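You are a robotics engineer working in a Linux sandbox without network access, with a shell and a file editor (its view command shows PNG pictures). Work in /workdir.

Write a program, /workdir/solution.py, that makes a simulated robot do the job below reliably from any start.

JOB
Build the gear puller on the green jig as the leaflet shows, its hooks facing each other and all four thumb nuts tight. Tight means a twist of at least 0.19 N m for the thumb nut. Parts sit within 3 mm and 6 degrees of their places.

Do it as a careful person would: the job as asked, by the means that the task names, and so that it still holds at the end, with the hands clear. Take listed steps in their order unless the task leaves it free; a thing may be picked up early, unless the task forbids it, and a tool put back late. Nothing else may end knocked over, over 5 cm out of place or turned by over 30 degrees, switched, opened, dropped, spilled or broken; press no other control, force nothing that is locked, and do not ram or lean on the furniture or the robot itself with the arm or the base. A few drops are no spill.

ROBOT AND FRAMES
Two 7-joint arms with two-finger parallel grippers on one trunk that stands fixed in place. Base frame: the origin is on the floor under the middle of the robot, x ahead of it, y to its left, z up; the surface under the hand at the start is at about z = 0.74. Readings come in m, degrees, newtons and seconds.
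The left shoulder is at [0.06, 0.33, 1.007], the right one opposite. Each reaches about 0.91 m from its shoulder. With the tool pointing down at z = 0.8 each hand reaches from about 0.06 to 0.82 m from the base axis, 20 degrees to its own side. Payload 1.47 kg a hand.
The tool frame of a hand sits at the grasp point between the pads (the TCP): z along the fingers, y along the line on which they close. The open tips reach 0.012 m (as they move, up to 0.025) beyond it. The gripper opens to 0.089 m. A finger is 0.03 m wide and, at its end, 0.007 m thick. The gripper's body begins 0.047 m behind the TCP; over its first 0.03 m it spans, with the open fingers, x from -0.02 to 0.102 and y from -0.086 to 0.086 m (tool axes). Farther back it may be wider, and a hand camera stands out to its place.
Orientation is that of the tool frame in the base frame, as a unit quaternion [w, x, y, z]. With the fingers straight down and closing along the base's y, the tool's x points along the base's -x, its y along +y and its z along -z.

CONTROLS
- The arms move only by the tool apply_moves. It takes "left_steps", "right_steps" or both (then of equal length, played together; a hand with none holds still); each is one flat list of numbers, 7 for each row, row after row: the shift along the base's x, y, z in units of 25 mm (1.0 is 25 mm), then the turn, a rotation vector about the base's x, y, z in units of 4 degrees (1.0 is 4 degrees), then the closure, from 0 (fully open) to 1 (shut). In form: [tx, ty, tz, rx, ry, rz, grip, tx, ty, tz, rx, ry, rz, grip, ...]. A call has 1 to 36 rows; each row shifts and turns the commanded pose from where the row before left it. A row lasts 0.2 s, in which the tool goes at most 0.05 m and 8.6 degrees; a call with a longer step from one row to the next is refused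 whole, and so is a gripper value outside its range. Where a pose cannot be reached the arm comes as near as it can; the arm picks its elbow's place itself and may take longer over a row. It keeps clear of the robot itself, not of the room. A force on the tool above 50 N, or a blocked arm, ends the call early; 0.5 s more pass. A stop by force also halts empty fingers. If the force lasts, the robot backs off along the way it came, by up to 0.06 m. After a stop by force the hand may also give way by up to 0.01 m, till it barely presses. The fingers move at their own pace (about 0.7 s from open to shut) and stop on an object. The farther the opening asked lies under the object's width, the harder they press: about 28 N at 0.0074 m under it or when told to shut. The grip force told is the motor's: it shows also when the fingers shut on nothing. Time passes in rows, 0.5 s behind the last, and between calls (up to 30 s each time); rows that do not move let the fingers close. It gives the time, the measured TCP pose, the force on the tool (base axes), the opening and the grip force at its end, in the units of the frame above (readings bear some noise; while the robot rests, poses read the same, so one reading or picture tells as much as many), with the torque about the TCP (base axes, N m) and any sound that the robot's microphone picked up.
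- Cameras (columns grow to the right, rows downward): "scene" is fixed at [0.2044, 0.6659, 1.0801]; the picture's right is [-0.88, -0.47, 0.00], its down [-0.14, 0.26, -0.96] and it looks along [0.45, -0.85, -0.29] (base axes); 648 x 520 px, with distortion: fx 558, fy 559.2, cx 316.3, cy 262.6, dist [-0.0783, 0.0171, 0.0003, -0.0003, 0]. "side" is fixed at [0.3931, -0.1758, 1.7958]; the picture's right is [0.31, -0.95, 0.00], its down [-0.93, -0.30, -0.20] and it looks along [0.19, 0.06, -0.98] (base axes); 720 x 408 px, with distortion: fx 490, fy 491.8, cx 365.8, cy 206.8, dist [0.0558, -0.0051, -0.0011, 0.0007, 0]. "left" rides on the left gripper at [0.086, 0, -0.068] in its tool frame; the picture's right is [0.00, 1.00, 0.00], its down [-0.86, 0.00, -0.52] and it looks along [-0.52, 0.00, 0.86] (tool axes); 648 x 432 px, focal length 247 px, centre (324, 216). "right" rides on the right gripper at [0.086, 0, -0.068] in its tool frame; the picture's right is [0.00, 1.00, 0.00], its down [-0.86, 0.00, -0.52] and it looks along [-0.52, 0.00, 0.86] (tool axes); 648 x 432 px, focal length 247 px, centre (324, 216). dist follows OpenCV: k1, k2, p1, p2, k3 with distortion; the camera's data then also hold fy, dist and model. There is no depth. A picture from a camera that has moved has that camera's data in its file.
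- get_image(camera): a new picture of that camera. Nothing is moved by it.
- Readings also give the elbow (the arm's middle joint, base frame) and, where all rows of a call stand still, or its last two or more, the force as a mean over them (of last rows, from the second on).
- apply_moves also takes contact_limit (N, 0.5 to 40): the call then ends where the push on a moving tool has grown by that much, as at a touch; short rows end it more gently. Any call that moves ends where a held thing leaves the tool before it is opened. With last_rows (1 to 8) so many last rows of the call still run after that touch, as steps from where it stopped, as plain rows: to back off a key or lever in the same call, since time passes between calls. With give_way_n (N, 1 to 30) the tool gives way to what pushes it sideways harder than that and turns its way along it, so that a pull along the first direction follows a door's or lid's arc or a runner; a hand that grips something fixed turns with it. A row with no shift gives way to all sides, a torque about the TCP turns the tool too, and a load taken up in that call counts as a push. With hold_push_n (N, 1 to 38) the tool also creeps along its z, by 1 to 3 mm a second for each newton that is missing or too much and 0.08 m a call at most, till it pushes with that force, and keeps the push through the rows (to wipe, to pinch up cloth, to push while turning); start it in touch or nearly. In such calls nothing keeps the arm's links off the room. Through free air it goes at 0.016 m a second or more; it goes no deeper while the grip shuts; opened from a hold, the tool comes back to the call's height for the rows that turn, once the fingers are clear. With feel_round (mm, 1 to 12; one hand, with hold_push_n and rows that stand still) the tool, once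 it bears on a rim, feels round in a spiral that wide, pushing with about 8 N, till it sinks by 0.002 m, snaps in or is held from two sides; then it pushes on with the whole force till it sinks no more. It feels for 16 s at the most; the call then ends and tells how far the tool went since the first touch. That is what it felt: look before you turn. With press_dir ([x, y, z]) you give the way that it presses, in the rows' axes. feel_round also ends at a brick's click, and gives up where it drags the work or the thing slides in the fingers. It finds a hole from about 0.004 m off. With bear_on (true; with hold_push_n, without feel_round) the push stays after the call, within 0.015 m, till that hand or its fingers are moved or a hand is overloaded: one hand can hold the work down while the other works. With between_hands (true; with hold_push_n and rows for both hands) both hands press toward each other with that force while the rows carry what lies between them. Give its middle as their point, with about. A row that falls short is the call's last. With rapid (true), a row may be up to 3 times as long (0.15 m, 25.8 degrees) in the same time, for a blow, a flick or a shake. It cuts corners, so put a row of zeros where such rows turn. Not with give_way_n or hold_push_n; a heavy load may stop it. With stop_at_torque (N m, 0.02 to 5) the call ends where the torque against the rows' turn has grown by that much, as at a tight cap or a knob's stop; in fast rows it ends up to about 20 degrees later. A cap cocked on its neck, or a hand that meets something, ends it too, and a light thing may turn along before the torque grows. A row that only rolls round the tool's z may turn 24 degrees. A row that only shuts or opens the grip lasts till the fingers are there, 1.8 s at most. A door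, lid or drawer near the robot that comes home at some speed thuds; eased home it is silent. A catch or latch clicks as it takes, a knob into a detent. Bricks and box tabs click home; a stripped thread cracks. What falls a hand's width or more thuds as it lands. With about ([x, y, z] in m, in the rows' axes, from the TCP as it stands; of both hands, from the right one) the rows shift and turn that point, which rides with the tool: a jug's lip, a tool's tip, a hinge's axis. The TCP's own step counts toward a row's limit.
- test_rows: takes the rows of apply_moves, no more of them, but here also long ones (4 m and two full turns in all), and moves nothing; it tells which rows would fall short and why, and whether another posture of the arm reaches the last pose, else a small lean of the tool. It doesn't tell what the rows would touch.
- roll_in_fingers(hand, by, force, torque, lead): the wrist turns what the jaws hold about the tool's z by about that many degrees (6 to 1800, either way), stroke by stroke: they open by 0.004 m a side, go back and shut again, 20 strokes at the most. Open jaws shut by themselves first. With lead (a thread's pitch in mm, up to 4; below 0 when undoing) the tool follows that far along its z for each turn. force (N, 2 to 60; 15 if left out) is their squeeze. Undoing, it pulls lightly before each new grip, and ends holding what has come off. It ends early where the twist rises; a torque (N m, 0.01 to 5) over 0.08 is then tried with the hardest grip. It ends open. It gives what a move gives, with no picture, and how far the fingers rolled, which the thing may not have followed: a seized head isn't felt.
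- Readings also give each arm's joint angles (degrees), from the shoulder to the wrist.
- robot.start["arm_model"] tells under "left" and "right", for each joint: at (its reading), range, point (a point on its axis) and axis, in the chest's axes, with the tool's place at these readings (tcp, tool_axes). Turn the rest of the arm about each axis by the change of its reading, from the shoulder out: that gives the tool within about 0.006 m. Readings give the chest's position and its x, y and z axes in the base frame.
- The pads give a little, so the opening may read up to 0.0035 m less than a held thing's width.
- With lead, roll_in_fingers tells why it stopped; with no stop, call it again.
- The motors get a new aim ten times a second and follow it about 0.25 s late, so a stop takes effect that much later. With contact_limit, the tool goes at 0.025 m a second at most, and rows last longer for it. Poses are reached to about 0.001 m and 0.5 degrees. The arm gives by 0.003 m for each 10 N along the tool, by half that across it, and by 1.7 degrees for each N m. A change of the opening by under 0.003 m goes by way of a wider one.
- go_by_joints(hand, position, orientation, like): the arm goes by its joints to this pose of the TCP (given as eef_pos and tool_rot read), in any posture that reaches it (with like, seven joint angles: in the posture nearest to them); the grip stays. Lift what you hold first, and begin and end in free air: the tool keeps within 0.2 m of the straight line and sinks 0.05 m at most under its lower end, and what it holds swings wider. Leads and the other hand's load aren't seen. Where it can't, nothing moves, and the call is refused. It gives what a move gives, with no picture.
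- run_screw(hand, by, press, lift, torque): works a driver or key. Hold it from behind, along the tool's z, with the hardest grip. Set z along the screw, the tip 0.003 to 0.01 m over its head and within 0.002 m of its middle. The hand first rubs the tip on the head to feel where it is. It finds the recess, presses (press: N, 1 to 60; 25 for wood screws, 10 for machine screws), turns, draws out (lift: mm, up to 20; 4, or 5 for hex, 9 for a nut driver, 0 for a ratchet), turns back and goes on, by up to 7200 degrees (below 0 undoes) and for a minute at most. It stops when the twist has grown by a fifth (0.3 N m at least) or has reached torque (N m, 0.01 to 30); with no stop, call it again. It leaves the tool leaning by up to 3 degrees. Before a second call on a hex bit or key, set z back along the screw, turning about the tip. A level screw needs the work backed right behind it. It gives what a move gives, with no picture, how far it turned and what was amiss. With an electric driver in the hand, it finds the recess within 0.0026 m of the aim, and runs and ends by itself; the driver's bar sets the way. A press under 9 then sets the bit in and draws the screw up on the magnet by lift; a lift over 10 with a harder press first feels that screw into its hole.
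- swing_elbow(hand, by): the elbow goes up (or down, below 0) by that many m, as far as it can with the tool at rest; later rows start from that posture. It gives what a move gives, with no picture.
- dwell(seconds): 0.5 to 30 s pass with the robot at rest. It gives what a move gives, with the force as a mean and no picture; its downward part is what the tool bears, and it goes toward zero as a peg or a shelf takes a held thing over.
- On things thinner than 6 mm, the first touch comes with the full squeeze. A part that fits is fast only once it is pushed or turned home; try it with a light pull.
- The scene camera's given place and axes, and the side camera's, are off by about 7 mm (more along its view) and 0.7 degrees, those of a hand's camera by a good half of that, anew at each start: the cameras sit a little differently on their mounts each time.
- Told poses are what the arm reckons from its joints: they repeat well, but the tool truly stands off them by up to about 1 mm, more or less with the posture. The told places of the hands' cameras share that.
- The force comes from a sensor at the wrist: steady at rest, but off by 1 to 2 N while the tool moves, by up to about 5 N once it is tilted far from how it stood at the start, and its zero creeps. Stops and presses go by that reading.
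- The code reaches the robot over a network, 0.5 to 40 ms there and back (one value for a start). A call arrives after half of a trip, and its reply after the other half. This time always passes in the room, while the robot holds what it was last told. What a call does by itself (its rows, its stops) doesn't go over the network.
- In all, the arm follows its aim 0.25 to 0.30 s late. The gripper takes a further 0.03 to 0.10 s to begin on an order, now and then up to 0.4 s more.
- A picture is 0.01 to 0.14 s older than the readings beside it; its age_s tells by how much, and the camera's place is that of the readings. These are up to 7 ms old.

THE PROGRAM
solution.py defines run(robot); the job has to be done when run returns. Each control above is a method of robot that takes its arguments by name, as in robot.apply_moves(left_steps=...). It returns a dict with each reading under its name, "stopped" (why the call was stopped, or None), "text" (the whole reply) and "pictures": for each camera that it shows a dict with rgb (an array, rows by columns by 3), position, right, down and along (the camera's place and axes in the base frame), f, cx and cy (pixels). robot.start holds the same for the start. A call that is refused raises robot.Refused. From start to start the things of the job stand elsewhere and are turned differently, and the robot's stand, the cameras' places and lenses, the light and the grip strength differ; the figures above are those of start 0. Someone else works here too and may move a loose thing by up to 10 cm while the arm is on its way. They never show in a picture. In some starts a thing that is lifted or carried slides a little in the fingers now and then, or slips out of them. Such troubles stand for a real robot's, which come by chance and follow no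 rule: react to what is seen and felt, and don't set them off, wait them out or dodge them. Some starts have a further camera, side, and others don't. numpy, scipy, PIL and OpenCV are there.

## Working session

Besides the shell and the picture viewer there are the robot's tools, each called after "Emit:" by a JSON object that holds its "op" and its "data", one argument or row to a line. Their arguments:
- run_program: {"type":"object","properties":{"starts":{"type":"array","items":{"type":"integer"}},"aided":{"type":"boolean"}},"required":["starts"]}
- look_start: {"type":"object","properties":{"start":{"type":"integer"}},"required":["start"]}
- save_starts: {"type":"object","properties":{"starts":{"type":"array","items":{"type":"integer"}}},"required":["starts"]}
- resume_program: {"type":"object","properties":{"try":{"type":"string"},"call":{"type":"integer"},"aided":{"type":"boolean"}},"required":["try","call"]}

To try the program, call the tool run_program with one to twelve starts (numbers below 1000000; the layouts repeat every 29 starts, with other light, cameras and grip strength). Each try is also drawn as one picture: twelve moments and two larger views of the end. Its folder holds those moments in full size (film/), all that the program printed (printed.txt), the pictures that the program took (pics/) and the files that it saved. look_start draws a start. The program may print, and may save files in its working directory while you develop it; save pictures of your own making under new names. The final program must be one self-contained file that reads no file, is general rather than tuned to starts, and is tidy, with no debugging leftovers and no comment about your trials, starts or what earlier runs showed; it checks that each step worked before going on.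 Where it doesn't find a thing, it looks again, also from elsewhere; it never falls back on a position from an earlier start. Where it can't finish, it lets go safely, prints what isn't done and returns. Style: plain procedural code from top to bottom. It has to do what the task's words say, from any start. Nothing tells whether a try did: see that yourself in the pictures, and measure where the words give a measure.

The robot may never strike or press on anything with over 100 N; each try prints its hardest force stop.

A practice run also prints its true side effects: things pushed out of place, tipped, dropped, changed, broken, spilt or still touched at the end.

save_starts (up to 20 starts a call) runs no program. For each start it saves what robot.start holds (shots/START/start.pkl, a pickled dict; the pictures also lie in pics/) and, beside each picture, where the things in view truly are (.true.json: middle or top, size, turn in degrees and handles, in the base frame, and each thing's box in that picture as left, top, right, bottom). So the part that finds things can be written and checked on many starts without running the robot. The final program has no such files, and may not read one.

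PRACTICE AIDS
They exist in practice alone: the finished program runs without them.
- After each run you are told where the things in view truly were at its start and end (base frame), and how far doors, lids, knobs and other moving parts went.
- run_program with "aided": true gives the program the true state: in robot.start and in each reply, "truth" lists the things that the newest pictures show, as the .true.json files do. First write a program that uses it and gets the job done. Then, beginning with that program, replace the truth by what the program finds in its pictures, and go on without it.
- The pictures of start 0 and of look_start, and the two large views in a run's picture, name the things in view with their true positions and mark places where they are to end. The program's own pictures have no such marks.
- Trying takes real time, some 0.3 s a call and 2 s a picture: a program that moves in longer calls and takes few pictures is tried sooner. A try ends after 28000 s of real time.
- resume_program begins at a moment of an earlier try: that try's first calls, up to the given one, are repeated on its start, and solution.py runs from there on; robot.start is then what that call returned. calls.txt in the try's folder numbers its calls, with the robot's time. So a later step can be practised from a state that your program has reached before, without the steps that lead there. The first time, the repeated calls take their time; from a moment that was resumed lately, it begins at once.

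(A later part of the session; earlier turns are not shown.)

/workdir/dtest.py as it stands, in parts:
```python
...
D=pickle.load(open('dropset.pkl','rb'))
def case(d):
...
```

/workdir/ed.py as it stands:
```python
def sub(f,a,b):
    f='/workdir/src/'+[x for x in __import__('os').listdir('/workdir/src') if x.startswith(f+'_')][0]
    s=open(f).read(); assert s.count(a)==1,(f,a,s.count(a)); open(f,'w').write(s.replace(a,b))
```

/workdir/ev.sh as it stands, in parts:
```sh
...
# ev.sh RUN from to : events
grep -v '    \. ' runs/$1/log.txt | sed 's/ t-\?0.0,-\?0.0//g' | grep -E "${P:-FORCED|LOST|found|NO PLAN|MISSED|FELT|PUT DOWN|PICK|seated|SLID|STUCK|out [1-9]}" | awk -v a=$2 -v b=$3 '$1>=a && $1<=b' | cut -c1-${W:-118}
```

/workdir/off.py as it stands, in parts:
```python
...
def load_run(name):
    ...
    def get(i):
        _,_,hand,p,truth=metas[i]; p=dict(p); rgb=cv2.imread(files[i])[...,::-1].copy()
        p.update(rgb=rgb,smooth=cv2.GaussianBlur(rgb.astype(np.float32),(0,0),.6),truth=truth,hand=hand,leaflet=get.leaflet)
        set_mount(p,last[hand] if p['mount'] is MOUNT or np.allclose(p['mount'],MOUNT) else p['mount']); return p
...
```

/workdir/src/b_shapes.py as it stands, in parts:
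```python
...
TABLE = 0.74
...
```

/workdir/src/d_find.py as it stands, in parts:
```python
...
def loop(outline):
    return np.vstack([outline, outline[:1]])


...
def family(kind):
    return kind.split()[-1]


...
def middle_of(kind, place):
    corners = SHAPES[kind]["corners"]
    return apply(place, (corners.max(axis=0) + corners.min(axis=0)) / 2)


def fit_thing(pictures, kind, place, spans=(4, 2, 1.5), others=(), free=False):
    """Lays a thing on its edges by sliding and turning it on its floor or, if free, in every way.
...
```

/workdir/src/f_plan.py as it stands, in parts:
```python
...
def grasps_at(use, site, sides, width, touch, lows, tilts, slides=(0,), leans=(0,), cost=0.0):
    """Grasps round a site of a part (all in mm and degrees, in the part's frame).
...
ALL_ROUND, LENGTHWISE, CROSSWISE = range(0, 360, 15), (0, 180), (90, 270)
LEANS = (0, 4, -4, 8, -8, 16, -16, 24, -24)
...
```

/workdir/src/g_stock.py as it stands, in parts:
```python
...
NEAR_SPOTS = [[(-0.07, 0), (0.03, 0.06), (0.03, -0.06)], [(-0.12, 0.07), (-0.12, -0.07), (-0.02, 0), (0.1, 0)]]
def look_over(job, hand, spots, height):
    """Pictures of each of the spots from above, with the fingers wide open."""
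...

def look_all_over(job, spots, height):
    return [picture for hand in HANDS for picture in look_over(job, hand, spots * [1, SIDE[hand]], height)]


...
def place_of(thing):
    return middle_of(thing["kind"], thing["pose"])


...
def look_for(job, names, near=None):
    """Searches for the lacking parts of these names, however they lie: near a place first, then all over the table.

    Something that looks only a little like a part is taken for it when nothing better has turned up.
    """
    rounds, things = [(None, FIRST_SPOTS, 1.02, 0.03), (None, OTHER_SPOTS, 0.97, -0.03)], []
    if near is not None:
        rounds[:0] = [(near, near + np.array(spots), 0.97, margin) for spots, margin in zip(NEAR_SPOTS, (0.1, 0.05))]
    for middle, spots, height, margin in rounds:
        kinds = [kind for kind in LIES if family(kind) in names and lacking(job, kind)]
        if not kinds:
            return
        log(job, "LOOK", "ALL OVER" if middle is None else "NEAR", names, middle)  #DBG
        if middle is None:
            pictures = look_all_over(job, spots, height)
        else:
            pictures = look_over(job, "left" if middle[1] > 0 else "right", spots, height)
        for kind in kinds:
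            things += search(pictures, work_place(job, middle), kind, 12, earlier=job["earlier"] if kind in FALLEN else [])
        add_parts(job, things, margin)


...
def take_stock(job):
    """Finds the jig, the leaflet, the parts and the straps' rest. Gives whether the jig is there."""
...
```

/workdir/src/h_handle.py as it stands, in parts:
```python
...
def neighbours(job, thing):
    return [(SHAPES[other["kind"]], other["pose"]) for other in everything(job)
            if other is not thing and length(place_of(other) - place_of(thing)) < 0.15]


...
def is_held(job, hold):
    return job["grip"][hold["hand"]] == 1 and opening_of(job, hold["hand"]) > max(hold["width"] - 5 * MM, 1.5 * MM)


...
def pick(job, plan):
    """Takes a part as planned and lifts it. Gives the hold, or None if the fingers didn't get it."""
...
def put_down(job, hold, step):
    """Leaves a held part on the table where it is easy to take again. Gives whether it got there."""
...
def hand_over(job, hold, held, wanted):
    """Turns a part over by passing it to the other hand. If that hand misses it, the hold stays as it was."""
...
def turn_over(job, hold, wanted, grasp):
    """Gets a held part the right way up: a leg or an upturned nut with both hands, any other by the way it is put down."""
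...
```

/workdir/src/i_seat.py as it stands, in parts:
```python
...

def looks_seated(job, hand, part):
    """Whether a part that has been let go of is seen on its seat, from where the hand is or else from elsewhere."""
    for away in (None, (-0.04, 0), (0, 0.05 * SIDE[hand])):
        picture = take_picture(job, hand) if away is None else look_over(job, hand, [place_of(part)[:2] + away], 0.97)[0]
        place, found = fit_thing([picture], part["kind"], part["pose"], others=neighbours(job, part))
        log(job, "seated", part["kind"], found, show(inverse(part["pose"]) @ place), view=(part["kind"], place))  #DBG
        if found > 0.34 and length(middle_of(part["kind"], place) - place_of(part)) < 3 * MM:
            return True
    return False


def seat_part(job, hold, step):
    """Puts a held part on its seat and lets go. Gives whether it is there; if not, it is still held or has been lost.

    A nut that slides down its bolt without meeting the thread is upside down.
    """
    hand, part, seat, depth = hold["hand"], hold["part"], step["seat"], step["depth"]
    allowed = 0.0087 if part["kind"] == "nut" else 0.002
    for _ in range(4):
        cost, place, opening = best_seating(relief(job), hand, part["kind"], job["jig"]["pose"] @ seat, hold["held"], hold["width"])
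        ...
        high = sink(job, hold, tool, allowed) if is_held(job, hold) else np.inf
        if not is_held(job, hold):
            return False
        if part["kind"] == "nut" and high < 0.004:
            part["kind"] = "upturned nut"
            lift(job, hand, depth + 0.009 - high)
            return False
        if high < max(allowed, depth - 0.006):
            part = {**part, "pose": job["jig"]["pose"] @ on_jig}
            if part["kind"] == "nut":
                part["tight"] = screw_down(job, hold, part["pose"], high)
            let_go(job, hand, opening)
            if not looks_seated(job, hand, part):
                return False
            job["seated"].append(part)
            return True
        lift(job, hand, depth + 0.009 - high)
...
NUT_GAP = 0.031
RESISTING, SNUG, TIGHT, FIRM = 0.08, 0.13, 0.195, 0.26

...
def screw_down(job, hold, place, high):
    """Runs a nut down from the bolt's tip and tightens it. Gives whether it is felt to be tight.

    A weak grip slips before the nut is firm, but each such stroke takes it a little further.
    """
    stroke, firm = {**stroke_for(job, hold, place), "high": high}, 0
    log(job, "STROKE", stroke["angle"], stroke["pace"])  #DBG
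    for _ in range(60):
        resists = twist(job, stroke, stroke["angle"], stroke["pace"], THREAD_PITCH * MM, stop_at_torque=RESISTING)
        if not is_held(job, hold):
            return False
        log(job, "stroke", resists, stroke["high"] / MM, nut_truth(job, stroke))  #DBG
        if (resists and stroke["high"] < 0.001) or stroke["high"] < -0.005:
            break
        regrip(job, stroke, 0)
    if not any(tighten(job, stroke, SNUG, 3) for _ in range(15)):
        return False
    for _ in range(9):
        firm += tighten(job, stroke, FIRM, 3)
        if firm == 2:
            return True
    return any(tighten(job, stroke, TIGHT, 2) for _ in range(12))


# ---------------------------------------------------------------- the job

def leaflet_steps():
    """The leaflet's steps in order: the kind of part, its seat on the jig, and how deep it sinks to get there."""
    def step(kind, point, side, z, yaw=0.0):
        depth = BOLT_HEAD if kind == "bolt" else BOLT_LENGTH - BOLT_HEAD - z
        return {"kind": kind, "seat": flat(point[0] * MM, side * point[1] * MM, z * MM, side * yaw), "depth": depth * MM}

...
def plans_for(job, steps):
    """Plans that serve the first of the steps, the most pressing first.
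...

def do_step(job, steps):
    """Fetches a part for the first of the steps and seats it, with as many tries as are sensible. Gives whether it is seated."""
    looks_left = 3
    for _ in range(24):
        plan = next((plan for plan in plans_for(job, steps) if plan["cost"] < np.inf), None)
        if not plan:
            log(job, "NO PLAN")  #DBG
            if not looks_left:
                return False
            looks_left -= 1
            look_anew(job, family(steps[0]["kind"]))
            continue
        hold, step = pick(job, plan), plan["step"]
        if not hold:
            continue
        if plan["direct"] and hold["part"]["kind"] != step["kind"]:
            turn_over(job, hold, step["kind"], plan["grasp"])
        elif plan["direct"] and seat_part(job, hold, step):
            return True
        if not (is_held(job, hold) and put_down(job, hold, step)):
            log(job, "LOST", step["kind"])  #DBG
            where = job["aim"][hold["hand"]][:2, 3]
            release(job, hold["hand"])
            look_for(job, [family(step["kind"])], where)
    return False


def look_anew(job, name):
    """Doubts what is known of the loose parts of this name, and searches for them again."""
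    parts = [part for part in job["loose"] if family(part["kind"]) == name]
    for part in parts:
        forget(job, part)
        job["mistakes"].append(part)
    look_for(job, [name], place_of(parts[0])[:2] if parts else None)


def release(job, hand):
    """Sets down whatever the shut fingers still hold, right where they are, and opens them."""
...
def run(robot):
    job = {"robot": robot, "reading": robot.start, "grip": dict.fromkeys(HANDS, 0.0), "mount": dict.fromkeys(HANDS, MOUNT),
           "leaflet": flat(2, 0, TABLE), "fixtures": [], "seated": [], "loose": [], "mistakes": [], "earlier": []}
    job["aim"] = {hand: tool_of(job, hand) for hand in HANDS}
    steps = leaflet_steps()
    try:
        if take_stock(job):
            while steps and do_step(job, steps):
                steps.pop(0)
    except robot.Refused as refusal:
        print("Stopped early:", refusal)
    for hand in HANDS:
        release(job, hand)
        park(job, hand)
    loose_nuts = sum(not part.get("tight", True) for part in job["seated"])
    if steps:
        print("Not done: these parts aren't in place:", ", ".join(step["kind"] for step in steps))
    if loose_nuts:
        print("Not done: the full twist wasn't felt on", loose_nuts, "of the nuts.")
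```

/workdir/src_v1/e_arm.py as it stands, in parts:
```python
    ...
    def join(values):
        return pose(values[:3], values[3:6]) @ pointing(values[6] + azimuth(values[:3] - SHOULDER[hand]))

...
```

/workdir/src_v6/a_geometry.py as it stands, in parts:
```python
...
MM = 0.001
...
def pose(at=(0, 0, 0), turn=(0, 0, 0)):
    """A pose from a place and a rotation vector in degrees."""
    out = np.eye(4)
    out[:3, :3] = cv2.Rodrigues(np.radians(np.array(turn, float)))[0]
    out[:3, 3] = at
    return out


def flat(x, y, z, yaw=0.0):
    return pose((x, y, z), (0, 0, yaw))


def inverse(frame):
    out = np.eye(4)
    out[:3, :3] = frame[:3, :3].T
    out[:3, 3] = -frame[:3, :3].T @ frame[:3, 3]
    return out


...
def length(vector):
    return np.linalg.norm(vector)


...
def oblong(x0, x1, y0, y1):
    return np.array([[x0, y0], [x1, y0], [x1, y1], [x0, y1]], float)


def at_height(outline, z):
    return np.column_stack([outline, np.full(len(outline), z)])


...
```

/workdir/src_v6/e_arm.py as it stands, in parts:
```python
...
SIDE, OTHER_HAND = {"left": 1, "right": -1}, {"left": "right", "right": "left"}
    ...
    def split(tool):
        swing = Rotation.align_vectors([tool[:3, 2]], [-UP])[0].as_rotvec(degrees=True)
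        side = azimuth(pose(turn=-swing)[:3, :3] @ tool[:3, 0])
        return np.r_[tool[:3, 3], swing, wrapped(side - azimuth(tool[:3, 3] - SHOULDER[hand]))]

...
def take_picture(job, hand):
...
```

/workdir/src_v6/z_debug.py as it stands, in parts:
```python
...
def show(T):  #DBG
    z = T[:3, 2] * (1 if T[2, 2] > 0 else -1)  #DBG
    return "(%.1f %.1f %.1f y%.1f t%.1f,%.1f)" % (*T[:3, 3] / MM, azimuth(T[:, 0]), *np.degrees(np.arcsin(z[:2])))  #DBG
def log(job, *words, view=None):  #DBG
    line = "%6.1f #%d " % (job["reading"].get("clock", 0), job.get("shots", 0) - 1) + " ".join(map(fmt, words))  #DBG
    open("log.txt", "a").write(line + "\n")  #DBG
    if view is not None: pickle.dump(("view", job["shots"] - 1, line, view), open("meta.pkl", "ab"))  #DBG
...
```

```bash
cd /workdir && python3 - <<'E'
from ed import sub
sub('b','''          "edgewise strap": pose((0, 0.002, 0.010), (90, 0, 0)),
''','')
sub('d','''    "edgewise strap": {"yaws": range(0, 180, 4), "skin": at_height(oblong(-15, 15, -0.5, 0.5), 20), "handicap": 0.05,
                       "outlines": [(19, loop(oblong(-33, 33, -2, 2)))]},
''','')
sub('f','''    "edgewise strap": grasps_at("turn", (0, 0), [90], 75, (1, 7, 13), (1,), [-32], [0])
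    + [grasp for x in (0, 15, -15, 30, -30)
       for grasp in grasps_at("move", (x, 0), LENGTHWISE, 4, (10, 12, 19), (3, 12), range(0, 37, 12), (0,), LEANS[:7])]
    + grasps_at("move", (0, 0), CROSSWISE, 75, (1, 7, 13), (1, 7), range(0, 37, 12), (0, 8, -8), cost=10),
''','')
sub('h','''max(hold["width"] - 5 * MM, 1.5 * MM)''','''hold["width"] - 5 * MM''')
sub('h','''a leg or an upturned nut with both hands, any other by the way it is put down."""''','''a lying one just by the way it is put down, any other with both hands."""''')
sub('h','''    if family(kind) == "leg" or kind == "upturned nut":
        hand_over(job, hold, held, wanted)
    else:
        hold["held"], hold["part"]["kind"] = held, wanted''','''    if kind.startswith("lying"):
        hold["held"], hold["part"]["kind"] = held, wanted
    else:
        hand_over(job, hold, held, wanted)''')
E
for s in 44 45 46 33; do echo "=== $s"; awk '$1>80' runs/019_start$s/log.txt | grep -E 'LOST|FORCED| found |MISSED|STUCK|NO PLAN|PICK|seated' | cut -c1-95 | sed -e 's/#[0-9]* //g' -e 's/  */ /g' -e 's/ t-\?0.0,-\?0.0//' | head -${N:-34} | tail -26| awk '{printf "%s | ", $0} END{print ""}'; done
```

```text
=== 44
 193.7 seated strap 0.72 (0.7 -0.3 0.0 y0.1) |  193.7 PICK strap left True 1.6 (752.8 339.7 780.2 y87.2) 0.032 0.0002 |  213.6 FORCED DROP strap 15 18 (615.7 -9.0 825.4 y26.0 t-0.1,-0.0) |  214.5 LOST strap |  235.1 found strap 0.787 (627.9 11.3 752.0 y41.7) |  235.1 PICK strap right False 35.1 (605.5 -8.7 777.2 y41.7) 0.032 0.0002 |  261.6 PICK strap left True 4.47 (575.0 194.4 765.2 y60.0) 0.032 0.0002 |  306.0 seated strap 0.452 (-0.3 0.2 0.0 y-0.5) |  306.0 PICK yoke left True 7.47 (728.8 188.1 755.5 y-104.1) 0.0889 0.0015 |  352.0 seated yoke 0.175 (-1.1 0.0 0.0 y-0.2) |  356.3 seated yoke 0.495 (-1.4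 -0.7 0.0 y-3.9) |  356.3 PICK left leg right True 5.64 (638.6 -145.9 767.0 y20.0) 0.027 0.002 |  385.3 seated left leg 0.438 (0.3 -1.1 0.0 y0.1) |  385.3 PICK right leg left True 14.9 (741.7 80.4 768.5 y-12.8 t-5.9,1.3) 0.0275 0.002 |  419.6 seated right leg 0.477 (-0.1 0.1 0.0 y0.2) |  419.6 PICK strap left True 0.984 (596.8 348.0 780.2 y89.0) 0.032 0.0002 |  471.5 seated strap 0.61 (-0.6 -1.0 0.0 y0.3) |  471.5 PICK strap left True 1.62 (700.7 342.4 780.2 y90.0) 0.032 0.0002 |  516.5 seated strap 0.315 (1.1 0.8 0.0 y-0.3) |  521.8 seated strap 0.473 (-1.0 -0.4 0.0 y-0.4) |  521.8 PICK nut left True 0.14 (448.2 22.5 768.4 y-45.6) 0.0355 0.0035 |  544.7 seated nut 0.587 (0.4 -0.2 0.0 y0.0) |  544.7 PICK nut left True 0.404 (566.8 -78.0 768.4 y-74.7) 0.0355 0.0035 |  567.9 seated nut 0.531 (-0.1 0.2 0.0 y0.5) |  567.9 PICK nut right True 3.09 (438.3 -128.9 768.4 y29.9) 0.0355 0.0035 |  592.6 FORCED DROP nut 11 14 (589.8 90.7 826.1 y44.8 t0.1,0.0) | 
=== 45
 692.5 found lying bolt 0.392 (585.9 410.7 752.0 y81.9) |  692.5 PICK bolt left True 0.273 (501.1 -27.1 785.8 y-53.1) 0.02 0.021 |  750.8 seated bolt 0.56 (-0.0 0.3 0.0 y-0.2) |  750.8 PICK bolt left True 0.292 (511.7 423.4 785.8 y4.9) 0.02 0.021 |  791.9 seated bolt 0.574 (-0.2 0.3 0.0 y0.3) |  791.9 NO PLAN |  894.0 found lying bolt 0.444 (698.7 378.8 752.0 y169.0) |  894.0 NO PLAN | 1117.8 found lying bolt 0.413 (705.8 409.6 752.0 y168.5) | 1117.8 PICK lying bolt left True 37.6 (693.7 412.0 782.2 y168.5 t-31.3,6.1) 0.02 0.001 | 1164.6 PICK bolt left True 0.0816 (574.9 -55.4 785.8 y-30.0) 0.02 0.021 | 1219.1 found lying bolt 0.556 (637.8 99.9 751.9 y-97.2 t-12.3,6.9) | 1219.1 PICK lying bolt right False 62.1 (632.6 96.8 780.0 y84.1 t-9.0,0.5) 0.02 0.001 | 1242.3 PICK lying bolt right True 23 (574.9 -88.2 770.2 y-90.0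 t0.0,-32.0) 0.02 0.001 | 1292.4 found lying bolt 0.514 (552.4 61.5 755.0 y-5.0) | 1292.4 PICK lying bolt left True 25.1 (564.6 60.5 785.2 y-5.0 t31.9,-2.7) 0.02 0.001 | 1532.8 found lying bolt 0.408 (534.0 92.1 747.9 y-88.6 t-9.8,-5.1) | 1532.8 NO PLAN | 1773.5 found lying bolt 0.4 (597.4 -79.9 740.0 y-128.4) | 1773.5 PICK lying bolt right True 26.5 (589.7 -89.5 770.2 y-128.4 t-19.2,-24.5) 0.02 0.001 | 1913.1 found lying bolt 0.437 (489.5 -195.4 740.0 y47.5) | 1913.1 PICK lying bolt left True 22.9 (497.8 -186.4 770.2 y47.5 t21.0,23.0) 0.02 0.001 | 2030.6 found lying bolt 0.433 (580.8 -75.0 748.4 y-97.2 t8.5,18.8) | 2030.6 PICK lying bolt left False 51.7 (584.1 -70.5 773.9 y-97.2 t8.5,18.8) 0.02 0.001 | 2051.3 MISSED 0.0205 | 2053.6 PICK lying bolt left False 52.2 (582.5 -71.9 773.9 y87.8 t6.8,19.5) 0.02 0.001 | 
=== 46
 184.8 found bolt 0.655 (691.6 -17.5 752.0 y62.0) |  184.8 PICK bolt right True 0.338 (691.6 -17.5 797.8 y2.0) 0.02 0.021 |  227.7 seated bolt 0.669 (-0.1 0.4 0.0 y-0.1) |  227.7 PICK strap left True 3.9 (621.4 266.0 780.2 y-86.4) 0.032 0.0002 |  260.4 seated strap 0.745 (-0.3 0.2 0.0 y0.1) |  260.4 PICK strap left True 6.51 (725.3 269.2 780.7 y-85.7 t-0.1,2.0) 0.032 0.0002 |  278.2 FORCED DROP strap 13 20 (675.0 3.8 826.9 y3.4 t-1.7,-0.3) |  279.6 LOST strap |  294.6 found strap 0.611 (683.6 43.1 752.0 y158.5) |  294.6 PICK strap left False 64.3 (687.7 53.4 769.2 y68.5) 0.087 0.0002 |  323.6 PICK strap right True 3.33 (584.5 143.5 765.2 y60.0) 0.032 0.0002 |  342.0 MISSED 0 |  344.8 PICK strap right True 1.99 (584.6 144.3 765.2 y-119.3) 0.032 0.0002 |  371.2 found strap 0.657 (664.0 28.3 755.0 y152.8) |  371.2 PICK strap right True 3.66 (664.0 28.3 780.2 y-27.2) 0.032 0.0002 |  404.4 PICK strap right True 0.267 (584.5 143.5 765.2 y30.0) 0.032 0.0002 |  418.9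 FORCED DROP strap 7 13 (643.7 -9.4 825.6 y27.2 t0.1,0.0) |  420.1 LOST strap |  434.2 found strap 0.662 (628.7 89.0 740.0 y172.7) |  434.2 PICK strap left True 9.56 (673.3 268.1 780.7 y-90.6 t0.0,2.0) 0.032 0.0002 |  459.7 LOST strap |  481.1 found strap 0.588 (670.8 265.8 755.0 y133.0) |  481.1 PICK strap left True 6.07 (670.2 266.4 780.7 y-47.0 t-1.4,1.5) 0.032 0.0002 |  509.7 seated strap 0.727 (-0.4 0.4 0.0 y-0.2) |  509.7 PICK yoke left True 9.28 (736.5 150.9 755.5 y17.1) 0.0889 0.0015 |  524.6 FORCED DROP yoke 7 11 (689.4 -15.5 817.2 y0.0 t-0.1,0.1) | 
=== 33
 223.2 seated strap 0.778 (-0.2 0.3 0.0 y0.2) |  223.2 PICK strap left True 1.34 (626.6 235.7 780.2 y-65.6) 0.032 0.0002 |  249.7 seated strap 0.691 (-0.8 0.7 0.0 y0.1) |  249.7 PICK yoke left False 41.5 (706.3 48.3 766.4 y-24.7) 0.023 0.0015 |  271.2 PICK yoke right True 11.9 (380.8 -61.4 755.5 y30.0) 0.0889 0.0015 |  304.3 seated yoke 0.473 (0.5 0.1 0.0 y0.1) |  304.3 PICK left leg right True 2.73 (709.4 -251.4 767.0 y-11.0) 0.027 0.002 |  330.3 seated left leg 0.485 (-0.2 -0.3 0.0 y1.0) |  330.3 PICK right leg right True 2.47 (579.6 -267.8 767.0 y14.8) 0.027 0.002 |  344.9 FORCED DROP right leg 7 10 (550.4 -122.2 838.5 y1.8) |  346.1 LOST right leg |  369.3 found left leg 0.616 (608.2 -236.6 740.0 y-53.0) |  369.3 PICK left leg right True 14.9 (593.7 -217.5 767.0 y-53.0) 0.028 0.002 |  428.0 PICK right leg right True 7.12 (390.4 -85.2 767.0 y-120.0) 0.027 0.002 |  453.8 FORCED DROP right leg 16 22 (533.0 -117.5 838.8 y-12.5 t-0.0,-0.1) |  454.9 LOST right leg |  476.4 found right leg 0.7 (453.2 -216.4 740.0 y-48.1) |  476.4 PICK right leg right True 3.15 (425.8 -185.9 767.0 y-48.1) 0.027 0.002 |  511.0 seated right leg 0.544 (-0.1 0.5 0.0 y-0.2) |  511.0 PICK strap left True 3.72 (578.2 216.3 780.2 y-70.4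) 0.032 0.0002 |  543.8 seated strap 0.719 (0.1 0.1 0.0 y-0.0) |  543.8 PICK strap left True 1.92 (674.3 254.8 780.2 y-68.7) 0.032 0.0002 |  569.1 seated strap 0.618 (-0.5 -0.8 0.0 y-0.0) |  569.1 PICK nut left True 0.1 (467.5 25.7 768.4 y-30.3) 0.0355 0.0035 |  583.4 FORCED DROP nut 9 12 (638.2 -31.5 827.9 y-29.5 t0.2,-0.2) |  584.3 LOST nut | 
```

```bash
cd /workdir && python3 - <<'E'
from ed import sub
s=open('src/i_seat.py').read()
a=s.index('def looks_seated'); b=s.index('def seat_part')
s=s[:a]+'''def is_on_seat(job, picture, part, least):
    place, found = fit_thing([picture], part["kind"], part["pose"], others=neighbours(job, part))
    log(job, "seated", part["kind"], found, show(inverse(part["pose"]) @ place), view=(part["kind"], place))  #DBG
    return found > least and length(middle_of(part["kind"], place) - place_of(part)) < 3 * MM


def looks_seated(job, hand, part):
    """Whether a part that has been let go of is seen on its seat, from where the hand is or else from elsewhere."""
    for away in (None, (-0.04, 0), (0, 0.05 * SIDE[hand])):
        picture = take_picture(job, hand) if away is None else look_over(job, hand, [place_of(part)[:2] + away], 0.97)[0]
        if is_on_seat(job, picture, part, 0.36):
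            return True
    return False


def check_jig(job):
    """Looks whether the bolts and straps are still on their seats, and searches for those that have been knocked off."""
    middle, seated = job["jig"]["pose"][:2, 3], job["seated"]
    pictures = look_near(job, middle, NEAR_SPOTS[0])
    job["seated"] = [part for part in seated if any(is_on_seat(job, picture, part, 0.4) for picture in pictures)]
    log(job, "CHECKED JIG", len(seated), len(job["seated"]))  #DBG
    if len(job["seated"]) < len(seated):
        look_for(job, ("bolt", "strap"), middle)


'''+s[b:]
a=s.index('def do_step'); b=s.index('def look_anew')
s=s[:a]+'''def try_plan(job, plan):
    """Fetches a part as planned and seats it, or else leaves it in a better place. If it gets lost, it is searched for.

    Until the yoke holds them down, whatever falls on the jig or is taken off it may knock the seated parts out.
    """
    hold, step = pick(job, plan), plan["step"]
    places = [place_of(plan["part"])[:2]]
    if hold and plan["direct"] and hold["part"]["kind"] != step["kind"]:
        turn_over(job, hold, step["kind"], plan["grasp"])
    elif hold and plan["direct"] and seat_part(job, hold, step):
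        hold = None
    if hold and not (is_held(job, hold) and put_down(job, hold, step)):
        log(job, "LOST", step["kind"])  #DBG
        places.append(job["aim"][hold["hand"]][:2, 3])
        release(job, hold["hand"])
        look_for(job, [family(step["kind"])], places[-1])
    if job["seated"] and lacks_yoke(job) and np.abs(places - job["jig"]["pose"][:2, 3]).max(axis=1).min() < 0.105:
        check_jig(job)


def lacks_yoke(job):
    return all(part["kind"] != "yoke" for part in job["seated"])


def open_steps(job):
    return [step for step in job["steps"] if all(part["step"] is not step for part in job["seated"])]


def assemble(job):
    """Takes the open steps in their order, until all are done or one has had as many tries as are sensible."""
    while (steps := open_steps(job)) and steps[0]["tries"] < MOST_TRIES:
        plan = next((plan for plan in plans_for(job, steps) if plan["cost"] < np.inf), None)
        if plan:
            steps[0]["tries"] += 1
            try_plan(job, plan)
        else:
            log(job, "NO PLAN")  #DBG
            steps[0]["tries"] += MOST_TRIES / 4
            look_anew(job, family(steps[0]["kind"]))


'''+s[b:]
open('src/i_seat.py','w').write(s)
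sub('i','''    if job["seated"] and lacks_yoke(job) and np.abs(places - job["jig"]["pose"][:2, 3]).max(axis=1).min() < 0.105:
        check_jig(job)


def lacks_yoke(job):
    return all(part["kind"] != "yoke" for part in job["seated"])
''','''    at_jig = np.abs(places - job["jig"]["pose"][:2, 3]).max(axis=1).min() < 0.105
    if at_jig and job["seated"] and all(part["kind"] != "yoke" for part in job["seated"]):
        check_jig(job)
''')
sub('i','''part = {**part, "pose": job["jig"]["pose"] @ on_jig}''','''part = {**part, "pose": job["jig"]["pose"] @ on_jig, "step": step}''')
sub('i','''side * yaw), "depth": depth * MM}''','''side * yaw), "depth": depth * MM, "tries": 0}''')
sub('i','''# ---------------------------------------------------------------- the job
''','''# ---------------------------------------------------------------- the job

MOST_TRIES = 28

''')
sub('i','''"leaflet": flat(2, 0, TABLE), "fixtures": [], "seated": [], "loose": [], "mistakes": [], "earlier": []}''',
'''"steps": leaflet_steps(), "leaflet": flat(2, 0, TABLE), "fixtures": [], "seated": [], "loose": [], "mistakes": [],
           "earlier": []}''')
sub('i','''    steps = leaflet_steps()
    try:
        if take_stock(job):
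            while steps and do_step(job, steps):
                steps.pop(0)
''','''    try:
        if take_stock(job):
            assemble(job)
''')
sub('i','''    if steps:
        print("Not done: these parts aren't in place:", ", ".join(step["kind"] for step in steps))''','''    if open_steps(job):
        print("Not done: these parts aren't in place:", ", ".join(step["kind"] for step in open_steps(job)))''')
sub('g','''def look_all_over(job, spots, height):''','''def look_near(job, place, spots):
    return look_over(job, "left" if place[1] > 0 else "right", place + np.array(spots), 0.97)


def look_all_over(job, spots, height):''')
sub('g','''[(near, near + np.array(spots), 0.97, margin) for spots''','''[(near, spots, None, margin) for spots''')
sub('g','''        if middle is None:
            pictures = look_all_over(job, spots, height)
        else:
            pictures = look_over(job, "left" if middle[1] > 0 else "right", spots, height)
''','''        pictures = look_all_over(job, spots, height) if middle is None else look_near(job, middle, spots)
''')
# weak grip
sub('i','''    for _ in range(9):
        firm +=''','''    for _ in range(9 if job["reading"][hold["hand"] + "_finger_force"] > 25 else 15):
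        firm +=''')
sub('i','''RESISTING, SNUG, TIGHT, FIRM = 0.08, 0.13, 0.195, 0.26''','''RESISTING, SNUG, TIGHT, FIRM = 0.08, 0.13, 0.19, 0.26''')
sub('i','''TIGHT, 2) for _ in range(12))''','''TIGHT, 2) for _ in range(20))''')
E
grep -n "do_step\|leaflet_steps" *.py | grep -v "^solution" | head; awk '$1>860 && $1<886' runs/020_start103/log.txt | cut -c1-170 | head -24
```

```text
dropsim.py:7:    s=int(rng.integers(29)); job=fake(s); job['mistakes']=[]; steps=leaflet_steps()
droptest.py:17:        done=sum(' seated ' in x for x in L[:i]); steps=leaflet_steps()
dtest.py:8:    for st in leaflet_steps():
exp_drag.py:23:    steps = leaflet_steps(); step = next(s for s in steps if s["kind"] == kind)
exp_turn.py:33:    take_stock(job); steps = leaflet_steps(); J = job["jig"]["pose"]
plansim.py:20:    out=[]; t0=time.time(); steps=leaflet_steps(); job.setdefault('mistakes',[])
settle.py:5:    job=fake(s); job['mistakes']=[]; steps=leaflet_steps()
t1.py:7:    ns=len(job['seated']); steps=leaflet_steps()
 863.4 #74    . r rows 14 {'rapid': True} (638.5 49.8 801.0 y-167.3 t-0.6,-0.4) F [0.20 0.10 0.40] M [0.00 0.05 -0.01] op 30.4 0   
 864.3 #74    . r rows 1  (637.8 51.1 801.5 y-167.3 t-0.6,-0.5) F [0.00 2.5 0.90] M [0.07 0.13 0.03] op 23.6 19.5   
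 865.1 #74    . r rows 14 {'rapid': True, 'stop_at_torque': 0.08} (638.1 51.3 801.8 y-172.2 t-0.4,-0.5) F [0.20 0.20 0.90] M [0.00 0.04 0.00] op 23.6 19.6 stopped in row 
 865.1 #74 stroke True -1.48 []
 866.0 #74    . r rows 1  (638.1 51.3 801.8 y-172.4 t-0.4,-0.4) F [0.40 -0.10 0.10] M [0.04 0.05 0.01] op 30.4 0.1   
 867.6 #74    . r rows 5 {'rapid': True} (638.8 51.2 801.6 y77.5 t0.2,-0.0) F [0.40 -0.60 0.40] M [0.09 0.08 0.01] op 30.4 0   
 868.5 #74    . r rows 1  (639.9 52.1 803.2 y77.7 t0.1,-0.2) F [1.1 0.10 2.0] M [0.01 0.07 0.00] op 23.9 19.8   
 871.6 #74    . r rows 13 {'rapid': False, 'stop_at_torque': 0.14} (639.6 52.4 803.1 y41.7 t-0.1,0.1) F [0.70 0.00 3.5] M [0.05 0.06 0.01] op 23.9 19.8   
 871.6 #74 tighten 0.13 -0.01 False []
 873.0 #74    . r rows 1  (639.1 51.9 802.0 y41.7 t-0.1,0.1) F [0.50 -0.10 0.30] M [0.04 0.08 0.01] op 30.7 0   
 874.0 #74    . r rows 2 {'rapid': True} (639.7 51.3 802.2 y77.7 t-0.2,0.0) F [0.40 0.20 0.80] M [0.00 0.07 0.00] op 30.7 0   
 874.9 #74    . r rows 1  (639.9 51.2 802.3 y77.7 t-0.3,0.0) F [0.80 -0.10 0.60] M [0.02 0.03 0.01] op 23.6 19.4   
 878.1 #74    . r rows 13 {'rapid': False, 'stop_at_torque': 0.12} (639.6 51.5 802.2 y41.9 t0.1,-0.2) F [0.40 -0.50 0.60] M [0.04 0.06 0.01] op 23.6 20.1   
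 878.1 #74 tighten 0.13 0.01 False []
 879.0 #74    . r rows 1  (639.6 51.6 802.3 y41.9 t0.1,-0.2) F [0.30 -0.10 0.50] M [0.03 0.04 0.00] op 30.4 0.1   
 880.0 #74    . r rows 2 {'rapid': True} (640.2 51.1 801.7 y77.8 t-0.0,0.0) F [0.20 -0.20 0.70] M [0.04 0.05 0.00] op 30.4 0.1   
 881.0 #74    . r rows 1  (640.2 51.0 802.2 y77.8 t-0.0,0.0) F [0.10 -0.40 1.2] M [0.02 0.01 0.01] op 23.9 19.5   
 884.1 #74    . r rows 13 {'rapid': False, 'stop_at_torque': 0.12} (639.8 51.4 802.3 y41.9 t0.0,-0.1) F [0.10 0.00 0.50] M [0.02 0.04 0.01] op 23.9 19.6   
 884.1 #74 tighten 0.13 0.01 False []
 885.0 #74    . r rows 1  (639.8 51.4 802.4 y41.9 t0.0,-0.1) F [0.40 0.00 0.50] M [0.01 0.06 0.00] op 31.6 0.1   
```

```bash
cd /workdir && cat > t1.py <<'E'
exec(open('dtest.py').read().split("if __name__")[0])
def log(job,*a,**k): print(*map(fmt,a))
for n in (141,):
    job,P=case(D[n]); get,_=load_run(D[n]['run']); job['earlier']=[get(i) for i in range(12)]; job['steps']=leaflet_steps()
    job['seated']=[{'kind':s['kind'],'pose':job['jig']['pose']@s['seat'],'step':s} for s in job['steps'][:5]]
    look_near=lambda *a:P; look_all_over=lambda *a:P
    job['loose']=[p for p in job['loose'] if p['kind']!='bolt']
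    check_jig(job); print([s['kind'] for s in open_steps(job)])
E
python3 t1.py | cut -c1-120
```

```text
seated bolt 0.302 (-0.1 1.4 0.0 y-0.2 t0.0,0.0)
seated bolt 0.475 (-0.2 -0.0 0.0 y-0.3 t0.0,0.0)
seated bolt 0.193 (0.4 1.4 0.0 y0.1 t0.0,0.0)
seated bolt 0.296 (1.1 -1.7 0.0 y0.2 t0.0,0.0)
seated bolt 0.248 (0.6 -1.9 0.0 y0.1 t0.0,0.0)
seated bolt 0.429 (0.4 0.8 0.0 y-0.3 t0.0,0.0)
seated bolt 0.606 (-0.2 0.3 0.0 y0.0 t0.0,0.0)
seated strap 0.633 (-0.1 0.2 0.0 y0.4 t0.0,0.0)
CHECKED JIG 5 4
LOOK NEAR ('bolt', 'strap') [0.58 0.03]
found strap 0.787 (627.9 11.3 752.0 y41.7 t0.0,0.0)
LOOK NEAR ('bolt', 'strap') [0.58 0.03]
found lying bolt 0.466 (650.2 -15.2 752.0 y-63.0 t-13.7,6.2)
['bolt', 'strap', 'yoke', 'left leg', 'right leg', 'strap', 'strap', 'nut', 'nut', 'nut', 'nut']
```

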